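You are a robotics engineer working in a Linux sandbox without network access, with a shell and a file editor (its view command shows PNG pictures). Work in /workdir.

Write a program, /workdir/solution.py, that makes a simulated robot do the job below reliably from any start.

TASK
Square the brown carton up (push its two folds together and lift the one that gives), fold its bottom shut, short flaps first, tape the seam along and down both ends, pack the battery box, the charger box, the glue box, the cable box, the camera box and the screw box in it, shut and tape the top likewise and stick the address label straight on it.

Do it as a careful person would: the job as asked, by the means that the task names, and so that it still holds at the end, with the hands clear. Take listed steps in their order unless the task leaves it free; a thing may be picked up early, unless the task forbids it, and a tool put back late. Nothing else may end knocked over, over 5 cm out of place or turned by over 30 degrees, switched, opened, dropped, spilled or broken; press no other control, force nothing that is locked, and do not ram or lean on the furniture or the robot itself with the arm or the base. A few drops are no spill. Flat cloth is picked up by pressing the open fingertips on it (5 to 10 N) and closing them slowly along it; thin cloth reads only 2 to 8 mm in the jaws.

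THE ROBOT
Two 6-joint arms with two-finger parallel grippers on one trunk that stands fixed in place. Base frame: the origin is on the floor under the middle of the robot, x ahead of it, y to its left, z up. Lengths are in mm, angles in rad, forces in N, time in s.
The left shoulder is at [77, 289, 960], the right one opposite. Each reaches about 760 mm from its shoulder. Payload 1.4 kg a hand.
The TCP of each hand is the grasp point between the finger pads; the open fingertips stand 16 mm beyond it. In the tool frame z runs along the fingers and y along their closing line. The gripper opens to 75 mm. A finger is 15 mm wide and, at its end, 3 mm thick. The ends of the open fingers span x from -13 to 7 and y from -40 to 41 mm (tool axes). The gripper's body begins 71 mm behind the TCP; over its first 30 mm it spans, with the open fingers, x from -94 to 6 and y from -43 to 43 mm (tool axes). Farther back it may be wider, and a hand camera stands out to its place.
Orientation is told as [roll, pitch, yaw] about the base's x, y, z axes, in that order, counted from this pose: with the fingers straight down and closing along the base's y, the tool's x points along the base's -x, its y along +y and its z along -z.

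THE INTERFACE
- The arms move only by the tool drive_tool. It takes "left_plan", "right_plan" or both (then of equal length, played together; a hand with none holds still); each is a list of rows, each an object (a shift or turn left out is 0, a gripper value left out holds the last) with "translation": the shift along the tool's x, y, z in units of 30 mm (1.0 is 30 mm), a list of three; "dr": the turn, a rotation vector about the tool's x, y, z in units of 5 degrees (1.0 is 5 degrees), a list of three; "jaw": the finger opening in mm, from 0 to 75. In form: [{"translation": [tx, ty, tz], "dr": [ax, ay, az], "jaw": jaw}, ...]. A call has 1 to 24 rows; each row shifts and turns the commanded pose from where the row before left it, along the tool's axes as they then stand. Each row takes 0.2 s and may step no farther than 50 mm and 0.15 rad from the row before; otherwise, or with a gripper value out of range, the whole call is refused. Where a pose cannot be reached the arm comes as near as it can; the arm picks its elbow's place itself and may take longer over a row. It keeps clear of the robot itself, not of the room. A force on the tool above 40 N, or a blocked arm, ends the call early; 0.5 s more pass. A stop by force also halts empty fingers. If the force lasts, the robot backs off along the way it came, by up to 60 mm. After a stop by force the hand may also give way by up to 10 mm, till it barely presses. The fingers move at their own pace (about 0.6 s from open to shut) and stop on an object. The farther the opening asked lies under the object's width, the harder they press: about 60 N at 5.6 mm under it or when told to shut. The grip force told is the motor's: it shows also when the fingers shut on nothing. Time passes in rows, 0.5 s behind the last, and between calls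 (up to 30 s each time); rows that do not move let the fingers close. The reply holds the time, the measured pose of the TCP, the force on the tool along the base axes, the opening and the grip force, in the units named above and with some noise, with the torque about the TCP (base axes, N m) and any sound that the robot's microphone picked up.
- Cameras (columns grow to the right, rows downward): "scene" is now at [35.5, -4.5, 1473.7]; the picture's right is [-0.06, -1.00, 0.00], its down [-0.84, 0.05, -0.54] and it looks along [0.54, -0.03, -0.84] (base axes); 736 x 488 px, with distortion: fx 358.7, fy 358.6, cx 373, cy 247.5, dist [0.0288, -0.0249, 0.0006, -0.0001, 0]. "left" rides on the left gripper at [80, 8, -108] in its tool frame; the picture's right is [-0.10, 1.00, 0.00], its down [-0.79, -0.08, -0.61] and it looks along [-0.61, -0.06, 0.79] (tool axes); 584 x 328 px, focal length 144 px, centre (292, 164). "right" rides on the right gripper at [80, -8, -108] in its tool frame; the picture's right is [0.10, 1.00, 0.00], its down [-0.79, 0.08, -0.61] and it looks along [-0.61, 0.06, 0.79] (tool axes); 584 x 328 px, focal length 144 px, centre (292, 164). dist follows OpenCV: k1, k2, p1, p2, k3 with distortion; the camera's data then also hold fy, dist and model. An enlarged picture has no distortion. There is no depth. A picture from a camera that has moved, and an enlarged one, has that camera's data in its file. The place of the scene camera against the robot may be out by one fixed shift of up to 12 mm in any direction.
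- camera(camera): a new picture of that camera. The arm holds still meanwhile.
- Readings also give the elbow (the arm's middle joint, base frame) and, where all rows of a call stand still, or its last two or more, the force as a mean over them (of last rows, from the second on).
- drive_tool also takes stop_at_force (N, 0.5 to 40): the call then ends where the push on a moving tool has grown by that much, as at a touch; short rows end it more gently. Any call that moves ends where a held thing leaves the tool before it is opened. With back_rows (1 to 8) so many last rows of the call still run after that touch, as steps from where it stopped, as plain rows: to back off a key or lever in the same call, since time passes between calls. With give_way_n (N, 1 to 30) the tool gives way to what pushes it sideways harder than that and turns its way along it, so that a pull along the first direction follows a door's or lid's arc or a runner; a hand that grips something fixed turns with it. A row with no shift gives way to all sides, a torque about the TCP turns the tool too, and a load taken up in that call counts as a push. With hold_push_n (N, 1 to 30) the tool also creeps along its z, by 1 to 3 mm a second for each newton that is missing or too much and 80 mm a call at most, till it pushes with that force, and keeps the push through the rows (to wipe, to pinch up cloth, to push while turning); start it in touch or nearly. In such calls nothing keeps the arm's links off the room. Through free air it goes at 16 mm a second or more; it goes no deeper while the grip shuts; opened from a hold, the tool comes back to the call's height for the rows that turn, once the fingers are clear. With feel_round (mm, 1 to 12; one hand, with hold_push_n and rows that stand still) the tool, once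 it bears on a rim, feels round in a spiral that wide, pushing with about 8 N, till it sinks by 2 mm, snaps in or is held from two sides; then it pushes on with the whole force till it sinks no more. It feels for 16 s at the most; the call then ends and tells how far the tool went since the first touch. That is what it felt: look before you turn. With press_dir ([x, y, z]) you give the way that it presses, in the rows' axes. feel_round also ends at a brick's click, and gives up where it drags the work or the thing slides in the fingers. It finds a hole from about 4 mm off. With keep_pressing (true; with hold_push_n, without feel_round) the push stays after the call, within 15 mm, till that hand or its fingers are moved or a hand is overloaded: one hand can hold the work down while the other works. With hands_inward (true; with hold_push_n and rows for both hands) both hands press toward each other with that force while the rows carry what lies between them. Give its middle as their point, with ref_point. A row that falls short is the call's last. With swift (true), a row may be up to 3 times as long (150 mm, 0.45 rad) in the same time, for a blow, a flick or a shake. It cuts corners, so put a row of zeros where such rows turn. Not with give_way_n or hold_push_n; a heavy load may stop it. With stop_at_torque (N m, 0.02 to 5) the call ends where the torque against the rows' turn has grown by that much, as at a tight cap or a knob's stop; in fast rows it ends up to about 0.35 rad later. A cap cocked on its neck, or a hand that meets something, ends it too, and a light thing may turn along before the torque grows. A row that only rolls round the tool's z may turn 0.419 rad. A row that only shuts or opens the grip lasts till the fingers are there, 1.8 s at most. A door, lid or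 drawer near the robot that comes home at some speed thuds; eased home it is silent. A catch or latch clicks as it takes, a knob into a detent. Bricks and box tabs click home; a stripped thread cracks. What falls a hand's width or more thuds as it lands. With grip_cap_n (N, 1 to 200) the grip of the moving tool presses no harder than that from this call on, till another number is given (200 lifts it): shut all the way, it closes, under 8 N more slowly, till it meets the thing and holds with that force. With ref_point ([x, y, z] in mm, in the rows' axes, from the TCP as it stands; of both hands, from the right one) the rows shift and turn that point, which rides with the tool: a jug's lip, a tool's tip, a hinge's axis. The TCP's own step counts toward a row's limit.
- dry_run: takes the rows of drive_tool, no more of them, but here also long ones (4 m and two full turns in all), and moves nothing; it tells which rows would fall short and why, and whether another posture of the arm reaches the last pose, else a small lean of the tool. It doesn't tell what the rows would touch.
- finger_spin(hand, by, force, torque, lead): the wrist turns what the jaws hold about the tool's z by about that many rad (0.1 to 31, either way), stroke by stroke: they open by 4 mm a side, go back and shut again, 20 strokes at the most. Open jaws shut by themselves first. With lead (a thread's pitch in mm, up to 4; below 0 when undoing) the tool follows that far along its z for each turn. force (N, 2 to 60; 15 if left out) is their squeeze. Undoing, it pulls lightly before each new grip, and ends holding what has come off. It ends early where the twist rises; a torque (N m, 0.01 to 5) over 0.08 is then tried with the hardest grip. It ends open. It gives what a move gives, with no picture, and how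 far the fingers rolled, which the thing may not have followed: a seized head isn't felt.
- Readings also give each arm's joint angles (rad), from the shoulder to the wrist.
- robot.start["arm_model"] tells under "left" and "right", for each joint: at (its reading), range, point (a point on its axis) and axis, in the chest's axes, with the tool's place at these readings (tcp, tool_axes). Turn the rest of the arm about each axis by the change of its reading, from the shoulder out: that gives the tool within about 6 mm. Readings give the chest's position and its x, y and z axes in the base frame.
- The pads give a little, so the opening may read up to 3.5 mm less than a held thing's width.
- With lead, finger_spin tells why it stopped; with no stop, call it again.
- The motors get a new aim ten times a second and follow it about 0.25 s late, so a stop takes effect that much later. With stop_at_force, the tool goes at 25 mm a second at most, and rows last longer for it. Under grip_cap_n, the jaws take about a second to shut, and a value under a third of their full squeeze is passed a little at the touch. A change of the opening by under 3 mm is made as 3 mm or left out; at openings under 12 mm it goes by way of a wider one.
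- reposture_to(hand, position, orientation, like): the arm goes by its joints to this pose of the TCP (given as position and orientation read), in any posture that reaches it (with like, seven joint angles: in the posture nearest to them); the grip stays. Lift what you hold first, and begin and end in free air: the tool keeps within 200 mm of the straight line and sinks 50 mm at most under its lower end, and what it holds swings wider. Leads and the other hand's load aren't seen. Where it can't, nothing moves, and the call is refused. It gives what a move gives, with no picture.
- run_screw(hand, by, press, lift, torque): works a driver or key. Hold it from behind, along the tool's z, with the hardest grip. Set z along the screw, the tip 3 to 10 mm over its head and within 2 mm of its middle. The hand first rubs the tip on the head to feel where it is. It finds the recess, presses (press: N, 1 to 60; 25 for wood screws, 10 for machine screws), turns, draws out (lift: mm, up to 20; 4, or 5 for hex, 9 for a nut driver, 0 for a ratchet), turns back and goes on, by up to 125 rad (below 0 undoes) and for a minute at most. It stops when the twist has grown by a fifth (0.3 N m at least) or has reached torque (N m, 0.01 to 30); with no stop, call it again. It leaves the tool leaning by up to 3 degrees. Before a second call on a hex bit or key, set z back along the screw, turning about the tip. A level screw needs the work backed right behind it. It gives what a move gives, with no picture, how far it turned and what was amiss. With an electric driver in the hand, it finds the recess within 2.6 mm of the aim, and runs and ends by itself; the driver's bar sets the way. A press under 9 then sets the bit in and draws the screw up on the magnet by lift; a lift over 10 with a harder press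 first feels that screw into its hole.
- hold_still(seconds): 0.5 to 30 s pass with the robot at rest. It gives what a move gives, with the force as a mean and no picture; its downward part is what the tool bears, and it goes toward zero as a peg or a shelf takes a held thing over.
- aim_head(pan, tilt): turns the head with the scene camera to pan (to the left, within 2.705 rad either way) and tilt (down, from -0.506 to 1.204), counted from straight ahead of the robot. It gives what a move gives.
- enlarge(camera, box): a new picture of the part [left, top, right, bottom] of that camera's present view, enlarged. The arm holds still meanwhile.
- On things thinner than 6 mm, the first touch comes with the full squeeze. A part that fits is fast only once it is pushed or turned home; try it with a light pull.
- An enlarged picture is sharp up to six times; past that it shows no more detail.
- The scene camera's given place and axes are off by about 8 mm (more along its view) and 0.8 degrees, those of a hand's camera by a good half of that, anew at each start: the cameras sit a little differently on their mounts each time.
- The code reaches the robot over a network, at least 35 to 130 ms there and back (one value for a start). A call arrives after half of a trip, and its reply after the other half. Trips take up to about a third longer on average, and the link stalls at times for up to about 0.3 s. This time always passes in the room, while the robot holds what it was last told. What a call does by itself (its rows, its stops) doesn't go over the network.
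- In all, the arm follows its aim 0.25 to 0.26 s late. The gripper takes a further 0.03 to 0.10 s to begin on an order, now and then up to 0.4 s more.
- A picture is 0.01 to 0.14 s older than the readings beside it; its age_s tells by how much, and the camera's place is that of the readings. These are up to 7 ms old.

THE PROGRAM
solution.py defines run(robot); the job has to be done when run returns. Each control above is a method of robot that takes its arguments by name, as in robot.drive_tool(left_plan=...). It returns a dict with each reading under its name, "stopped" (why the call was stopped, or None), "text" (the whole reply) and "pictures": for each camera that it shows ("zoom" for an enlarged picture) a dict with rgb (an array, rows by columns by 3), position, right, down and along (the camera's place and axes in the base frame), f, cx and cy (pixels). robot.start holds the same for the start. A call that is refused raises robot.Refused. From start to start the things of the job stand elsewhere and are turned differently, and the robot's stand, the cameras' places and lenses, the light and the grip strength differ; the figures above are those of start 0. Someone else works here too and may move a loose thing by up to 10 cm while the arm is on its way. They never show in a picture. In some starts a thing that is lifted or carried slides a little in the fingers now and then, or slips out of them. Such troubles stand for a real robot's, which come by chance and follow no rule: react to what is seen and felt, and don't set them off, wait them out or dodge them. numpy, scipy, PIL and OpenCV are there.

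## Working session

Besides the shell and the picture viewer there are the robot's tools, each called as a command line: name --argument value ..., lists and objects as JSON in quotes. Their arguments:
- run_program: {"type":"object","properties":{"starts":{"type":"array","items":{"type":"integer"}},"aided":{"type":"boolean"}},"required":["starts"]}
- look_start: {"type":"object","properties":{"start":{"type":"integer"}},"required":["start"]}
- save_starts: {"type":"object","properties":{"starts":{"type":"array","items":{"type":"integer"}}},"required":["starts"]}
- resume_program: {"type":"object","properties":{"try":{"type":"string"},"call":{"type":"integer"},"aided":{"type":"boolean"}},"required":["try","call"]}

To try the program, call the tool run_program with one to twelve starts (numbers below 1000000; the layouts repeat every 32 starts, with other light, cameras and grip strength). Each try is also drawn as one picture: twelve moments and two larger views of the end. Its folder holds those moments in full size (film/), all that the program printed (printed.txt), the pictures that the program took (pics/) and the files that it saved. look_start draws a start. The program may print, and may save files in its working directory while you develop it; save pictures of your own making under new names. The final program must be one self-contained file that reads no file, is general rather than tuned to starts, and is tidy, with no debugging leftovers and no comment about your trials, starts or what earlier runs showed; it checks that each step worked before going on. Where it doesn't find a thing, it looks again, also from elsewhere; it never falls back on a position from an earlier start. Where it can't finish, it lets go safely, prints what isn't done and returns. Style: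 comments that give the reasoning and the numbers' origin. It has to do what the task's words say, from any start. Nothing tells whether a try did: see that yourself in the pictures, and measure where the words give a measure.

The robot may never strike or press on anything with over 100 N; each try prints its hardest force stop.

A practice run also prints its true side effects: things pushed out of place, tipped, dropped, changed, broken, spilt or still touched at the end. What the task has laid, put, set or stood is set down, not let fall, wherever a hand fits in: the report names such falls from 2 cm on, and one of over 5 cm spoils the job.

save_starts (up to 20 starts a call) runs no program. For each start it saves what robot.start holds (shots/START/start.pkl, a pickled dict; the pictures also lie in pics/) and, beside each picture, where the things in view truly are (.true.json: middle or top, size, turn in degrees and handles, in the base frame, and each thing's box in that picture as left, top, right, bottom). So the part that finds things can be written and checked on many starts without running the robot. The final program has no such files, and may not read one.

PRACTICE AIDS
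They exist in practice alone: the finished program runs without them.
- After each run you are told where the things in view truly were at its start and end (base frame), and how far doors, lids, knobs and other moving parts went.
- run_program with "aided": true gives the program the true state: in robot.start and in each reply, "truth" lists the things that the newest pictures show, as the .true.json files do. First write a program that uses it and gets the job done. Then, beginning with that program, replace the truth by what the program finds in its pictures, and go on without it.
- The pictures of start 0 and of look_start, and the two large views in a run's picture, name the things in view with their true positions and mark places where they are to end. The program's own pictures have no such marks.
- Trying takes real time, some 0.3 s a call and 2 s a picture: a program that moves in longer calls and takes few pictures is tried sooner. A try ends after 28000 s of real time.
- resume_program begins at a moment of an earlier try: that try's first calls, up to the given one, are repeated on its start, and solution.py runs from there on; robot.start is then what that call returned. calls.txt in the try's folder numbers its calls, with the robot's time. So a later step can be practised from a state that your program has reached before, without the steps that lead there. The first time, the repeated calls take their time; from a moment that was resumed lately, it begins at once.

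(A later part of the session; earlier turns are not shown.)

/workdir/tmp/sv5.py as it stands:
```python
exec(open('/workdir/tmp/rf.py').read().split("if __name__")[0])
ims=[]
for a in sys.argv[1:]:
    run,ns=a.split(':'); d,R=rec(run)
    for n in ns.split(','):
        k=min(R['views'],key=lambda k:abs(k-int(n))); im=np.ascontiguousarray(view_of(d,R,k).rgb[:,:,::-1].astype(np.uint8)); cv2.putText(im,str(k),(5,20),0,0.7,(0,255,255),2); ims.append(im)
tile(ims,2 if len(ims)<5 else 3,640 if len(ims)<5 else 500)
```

View /workdir/runs/134_start1103/film.png

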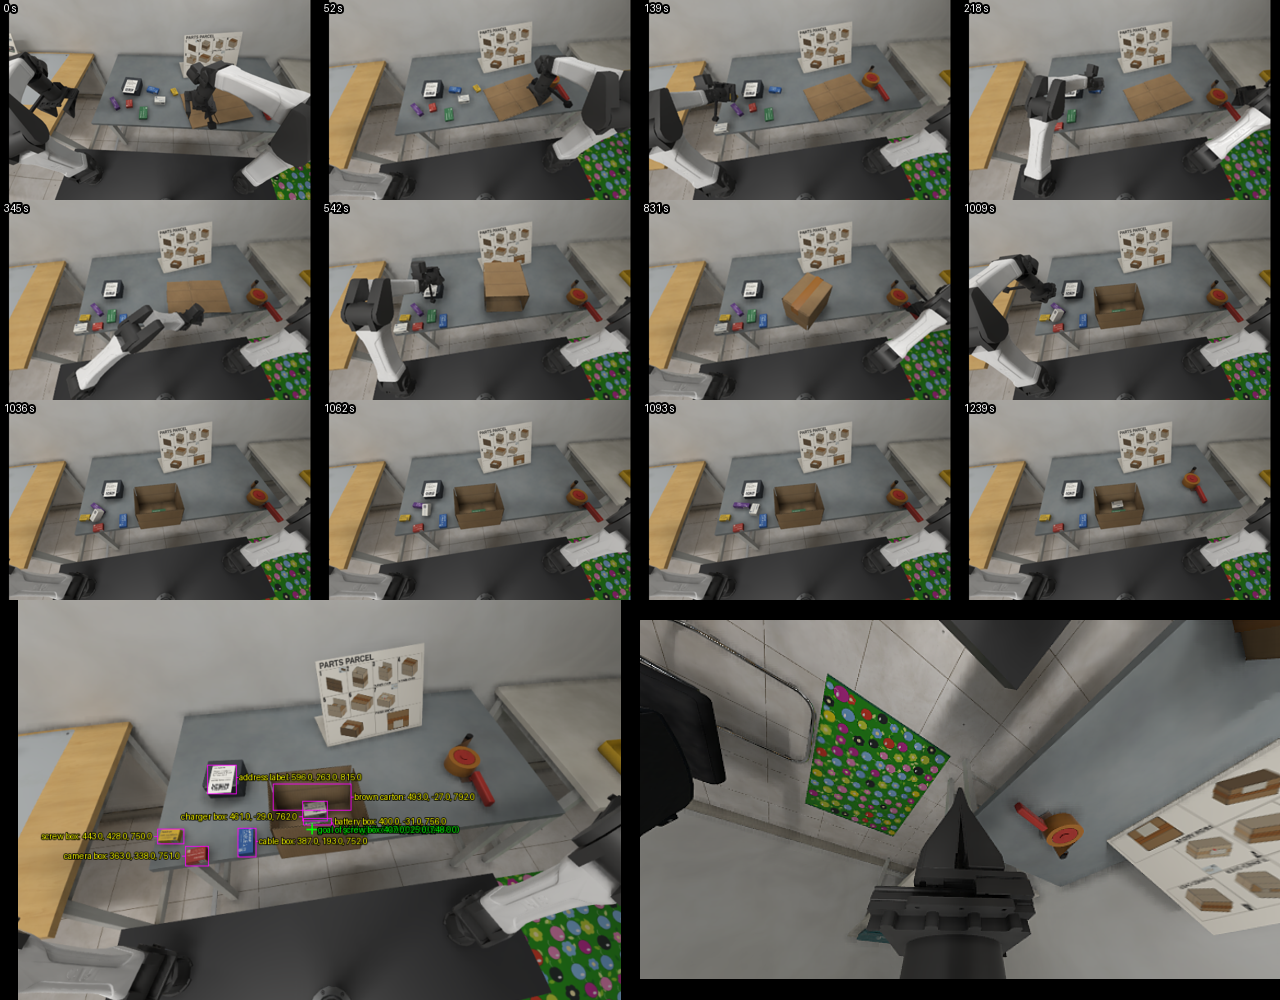

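```bash
cd /workdir && ls runs/132_start1102 | head -20; sed -n 1,60p src/things.py; sed -n 40,135p src/scene.py
```

```text
calls.txt
film
film.png
log.txt
pics
printed.txt
rec.pkl
solution.py


# ---------------------------------------------------------------- the things' shapes

CORNERS = np.array(list(itertools.product((0, 1), repeat=3)), float)
# Length, width and height as they lie, in the order of packing.
BOXES = {"battery": (88, 52, 18), "charger": (72, 46, 34), "glue": (104, 30, 26),
         "cable": (84, 44, 24), "camera": (56, 42, 22), "screw": (58, 38, 20)}
# The carton: half its inner length and width, half a wall's height, flap length and card thickness.
HALF_LONG, HALF_WIDE, HALF_HIGH, FLAP, CARD = 120.0, 85.0, 51.0, 86.0, 3.6
# Height of the walls' middle when it rests on a long wall, the open top flaps, the other wall, the bottom.
MIDDLE = TABLE + vec(HALF_WIDE + CARD, HALF_HIGH + FLAP - 1, HALF_WIDE + CARD, HALF_HIGH + 1.5)
# Height of the shut flaps when the carton is upside down, and when it is upright.
TOP = {tipped: MIDDLE[tipped] + HALF_HIGH + 3 for tipped in (1, 3)}
# Two entries of the carton's state, and the angle of its walls as it lies flat.
WALLS, TIPPED, FLAT = 3, 12, 2
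CARTON_WEIGHT, BOX_WEIGHT = 1.5, 0.8
# The instruction board's width and height, the depth of the base that it stands on, and its lean.
BOARD, BOARD_BASE, BOARD_LEAN = (420.0, 297.0), 182.0, 25.0
# The label juts 22 mm from its feeder. The fingertips aim 17 mm in and get some 10, since the soft arm stays behind
# and the hand's camera sees the label a little too near. It stays straight for 26 mm beyond them.
LABEL, LABEL_HEIGHT, LABEL_GRIP, LABEL_STIFF = (114.0, 76.0), 815.0, -40.0, 26.0
# The tape gun, seen from above with the handle toward -x, from the middle of its bounding box.
ROLL, ROLL_RADIUS, HUB_RADIUS, ROLLER, HANDLE_Y = vec(36.5, 10, 0), 53.5, 37.0, vec(142.5, -49, 0), -17.0
GUN_HEIGHT, GUN_WEIGHT, GUN_BALANCE = TABLE + 29, 4.4, vec(20, 0, 0)
# Where the fingers hold it, in its own frame. Only with the camera toward the gun's head does the arm reach the whole seam.
CARRY_POINT = vec(-70, HANDLE_Y, 0)
TAPE_GRIP = vec(-55, HANDLE_Y, 0), leaning(0, 0, 0, 180)


def block(low, high):
    return np.asarray(low, float) + CORNERS * np.subtract(high, low)


def on_table(state, height):
    """The pose of a thing whose state begins with x, y and yaw."""
    return vec(state[0], state[1], height), turn(Z, state[2])


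def placed(parts, pose):
    return [part @ pose[1].T + pose[0] for part in parts]


def material_of(box):
    return "white" if box == "charger" else box


def box_shape(name, state):
    """The state is x, y, yaw and, unless it lies on the table, the height of the underside. The white box shows
    against the table by its bright top alone, the others by their colour."""
    (length, width, height), material = BOXES[name], material_of(name)
    foot = height if material == "white" else 0
    part = block((-length / 2, -width / 2, foot), (length / 2, width / 2, height))
    return [(material, p) for p in placed([part], on_table(state, state[3] if len(state) > 3 else TABLE))]


def label_shape(state):
    """The state is x, y, yaw and height."""
    half = vec(*LABEL, 0) / 2
    return [("white", p) for p in placed([block(-half, half)], on_table(state, state[3]))]
        return view

    def look_closer(self, *names):
        """An enlarged scene picture of these things, with 20 px to spare around them."""
        self.overview.q = both(lambda hand: read_joints(self.arms.reply, hand))
        corners = np.vstack([points for name in names for _, points in self.overview.shape(name, self.world)])
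        pixels, size = self.overview.pixels(corners, self.world), vec(*self.overview.light.shape[::-1])
        half = size / 2 * np.clip(((np.ptp(pixels, axis=0) + 40) / size).max(), 0.2, 1)
        middle = np.clip((pixels.min(0) + pixels.max(0)) / 2, half, size - half)
        return self.look("scene", [int(edge) for edge in (*(middle - half), *(middle + half))])

    def aim(self, pan, tilt):
        self.robot.aim_head(pan=pan, tilt=tilt)
        self.overview = self.look("scene")

    def locate(self, name, views, spread=(15, 15, 8), play=25, least=SEEN):
        """Correct a thing's state from these views. False, with the state as it was, if it is not there."""
        before = self.world[name]
        if fit(self.world, views, [name], {name: spread}, (play, 10, 4)) > least:
            return True
        self.world[name] = before
        return False

    def locate_under(self, hand, name):
        """The same with the camera of the hand above it, which hides some of it. Seen from afar, its turn may be
        well off; the gun's about its roll."""
        view, before, pivot = self.look(hand), self.world[name], ROLL * (name == "gun")
        guesses = [vec(*(local(before, *pivot) - turn(Z, before[2] + turned) @ pivot)[:2], before[2] + turned)
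                   for turned in (0, 10, -10, 20, -20, 30, -30, 40, -40)]
        found, share = self.either_side_up(name, lambda: self.best_match(name, guesses, view, (15, 15, 8), (15, 10, 4), 0.6))
        if share > GLIMPSED:
            self.world[name] = found
        return share > GLIMPSED

    def best_match(self, name, guesses, view, spread, plays, enough):
        """The state that fits best when begun from these guesses, the earlier ones first, and its share."""
        best = -1.0
        for guess in guesses:
            trial = {**self.world, name: guess}
            share = fit(trial, [view], [name], {name: spread}, plays)
            if share > best + 0.03:
                best, found = share, trial[name]
            if best > enough:
                break
        return found, best

    def patch_of(self, name, *state):
        """Where in the overview a thing's colours are, or None; state is what follows its x, y and yaw."""
        place, score = search(self.overview, {**self.world, name: vec(0, 0, 0, *state)}, name, (self.on_table | {"board"}) - {name})
        return place if score > 0.3 else None

    def seek(self, name, fresh=True, least=SEEN):
        """Seek a flat thing on the whole table, if need be with the head turned elsewhere."""
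        for aim in HEAD:
            fresh = fresh or aim != HEAD[0]
            if fresh:
                self.aim(*aim)
            place = self.patch_of(name, *self.world[name][3:])
            found = place is not None
            if found:
                self.world[name] = np.r_[place, self.world[name][3:]]
                view = self.look_closer(name) if fresh else self.overview
                if fresh:
                    self.either_side_up(name, lambda: self.best_match(name, [self.world[name]], view, (25, 25, 12), (40, 10, 4), 1))
                found = self.locate(name, [view], (25, 25, 12), 40, least)
            if found:
                break
        if aim != HEAD[0]:
            self.aim(*HEAD[0])
        self.on_table = self.on_table | {name} if found else self.on_table - {name}
        return found

    @staticmethod
    def either_side_up(name, match):
        """The result of a match. A box that has fallen or toppled may lie on its side: if that fits clearly better,
        BOXES is given its size as it lies."""
        found, share = match()
        if name in BOXES and share < 0.8:
            length, width, height = BOXES[name]
            BOXES[name] = length, height, width
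            toppled = match()
            if toppled[1] > max(share + 0.15, 0.6):
                return toppled
            BOXES[name] = length, width, height
        return found, share

    def find(self, name, fresh=True):
        if not self.seek(name, fresh):
            raise Failed(f"the {name} is not in sight")

    def moved_boxes(self):
        """The boxes that someone has moved on the table. One that is seen nowhere counts as hidden where it was."""
        before = {name: self.world[name] for name in BOXES if name in self.on_table}
        view = before and self.look_closer(*before)
        for name, place in before.items():
            if not (self.locate(name, [view]) or self.seek(name)) or np.linalg.norm((self.world[name] - place)[:2]) < 15:
```

```bash
cd /workdir && python3 -W ignore tmp/sv5.py 132_start1102:753,756,759 && python3 -c "
from PIL import Image
im=Image.open('tmp/t.png');print(im.size)"
```

```text
(1280, 844)
```

View /workdir/tmp/t.png

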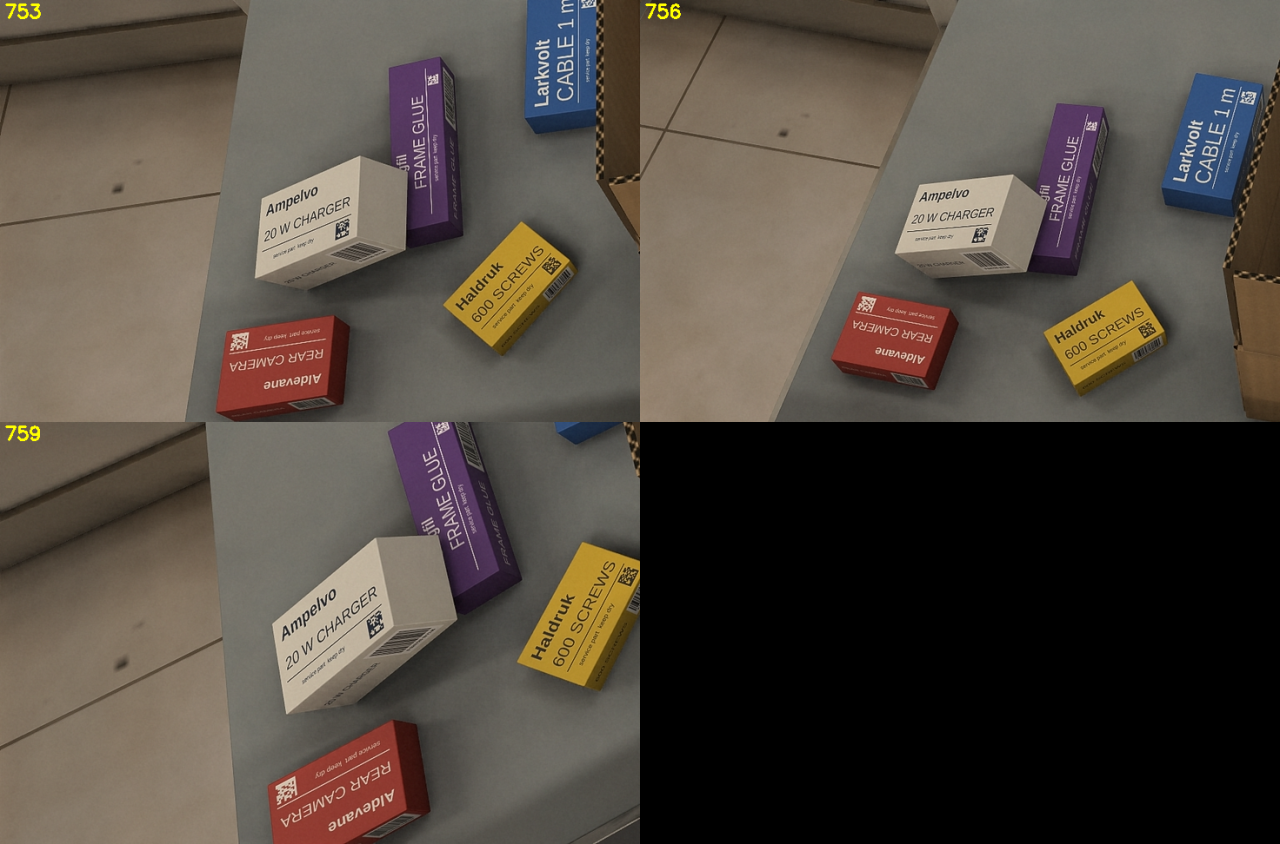

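```bash
cd /workdir && python3 -W ignore tmp/sv5.py 134_start1103:14,44,64,67
```

```text
(no output)
```

View /workdir/tmp/t.png

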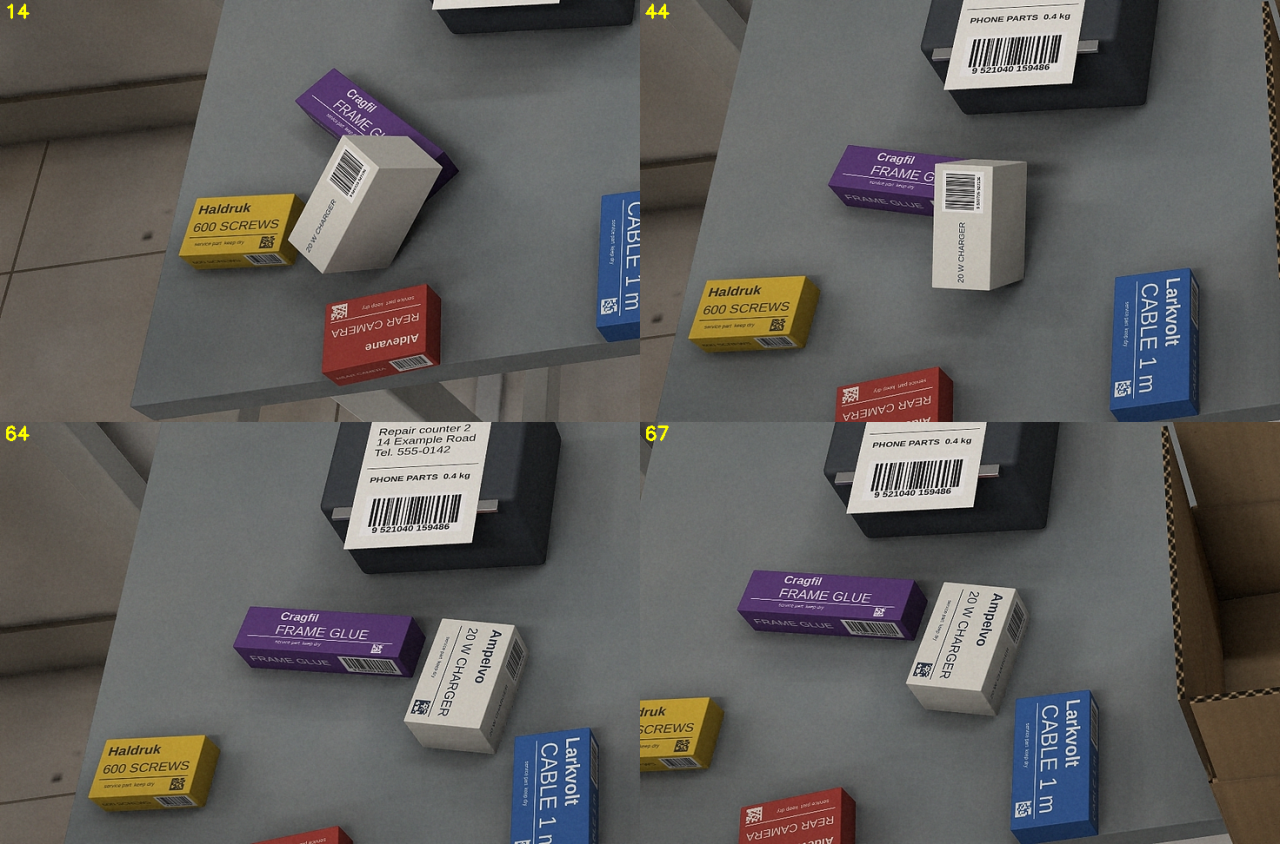

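```bash
cd /workdir && rm -rf tmp/src_ctx23 && cp -r src tmp/src_ctx23 && ./mk.sh src/dbg.py && python3 -c "import ast;ast.parse(open('solution.py').read())"
```

```text
(no output)
```

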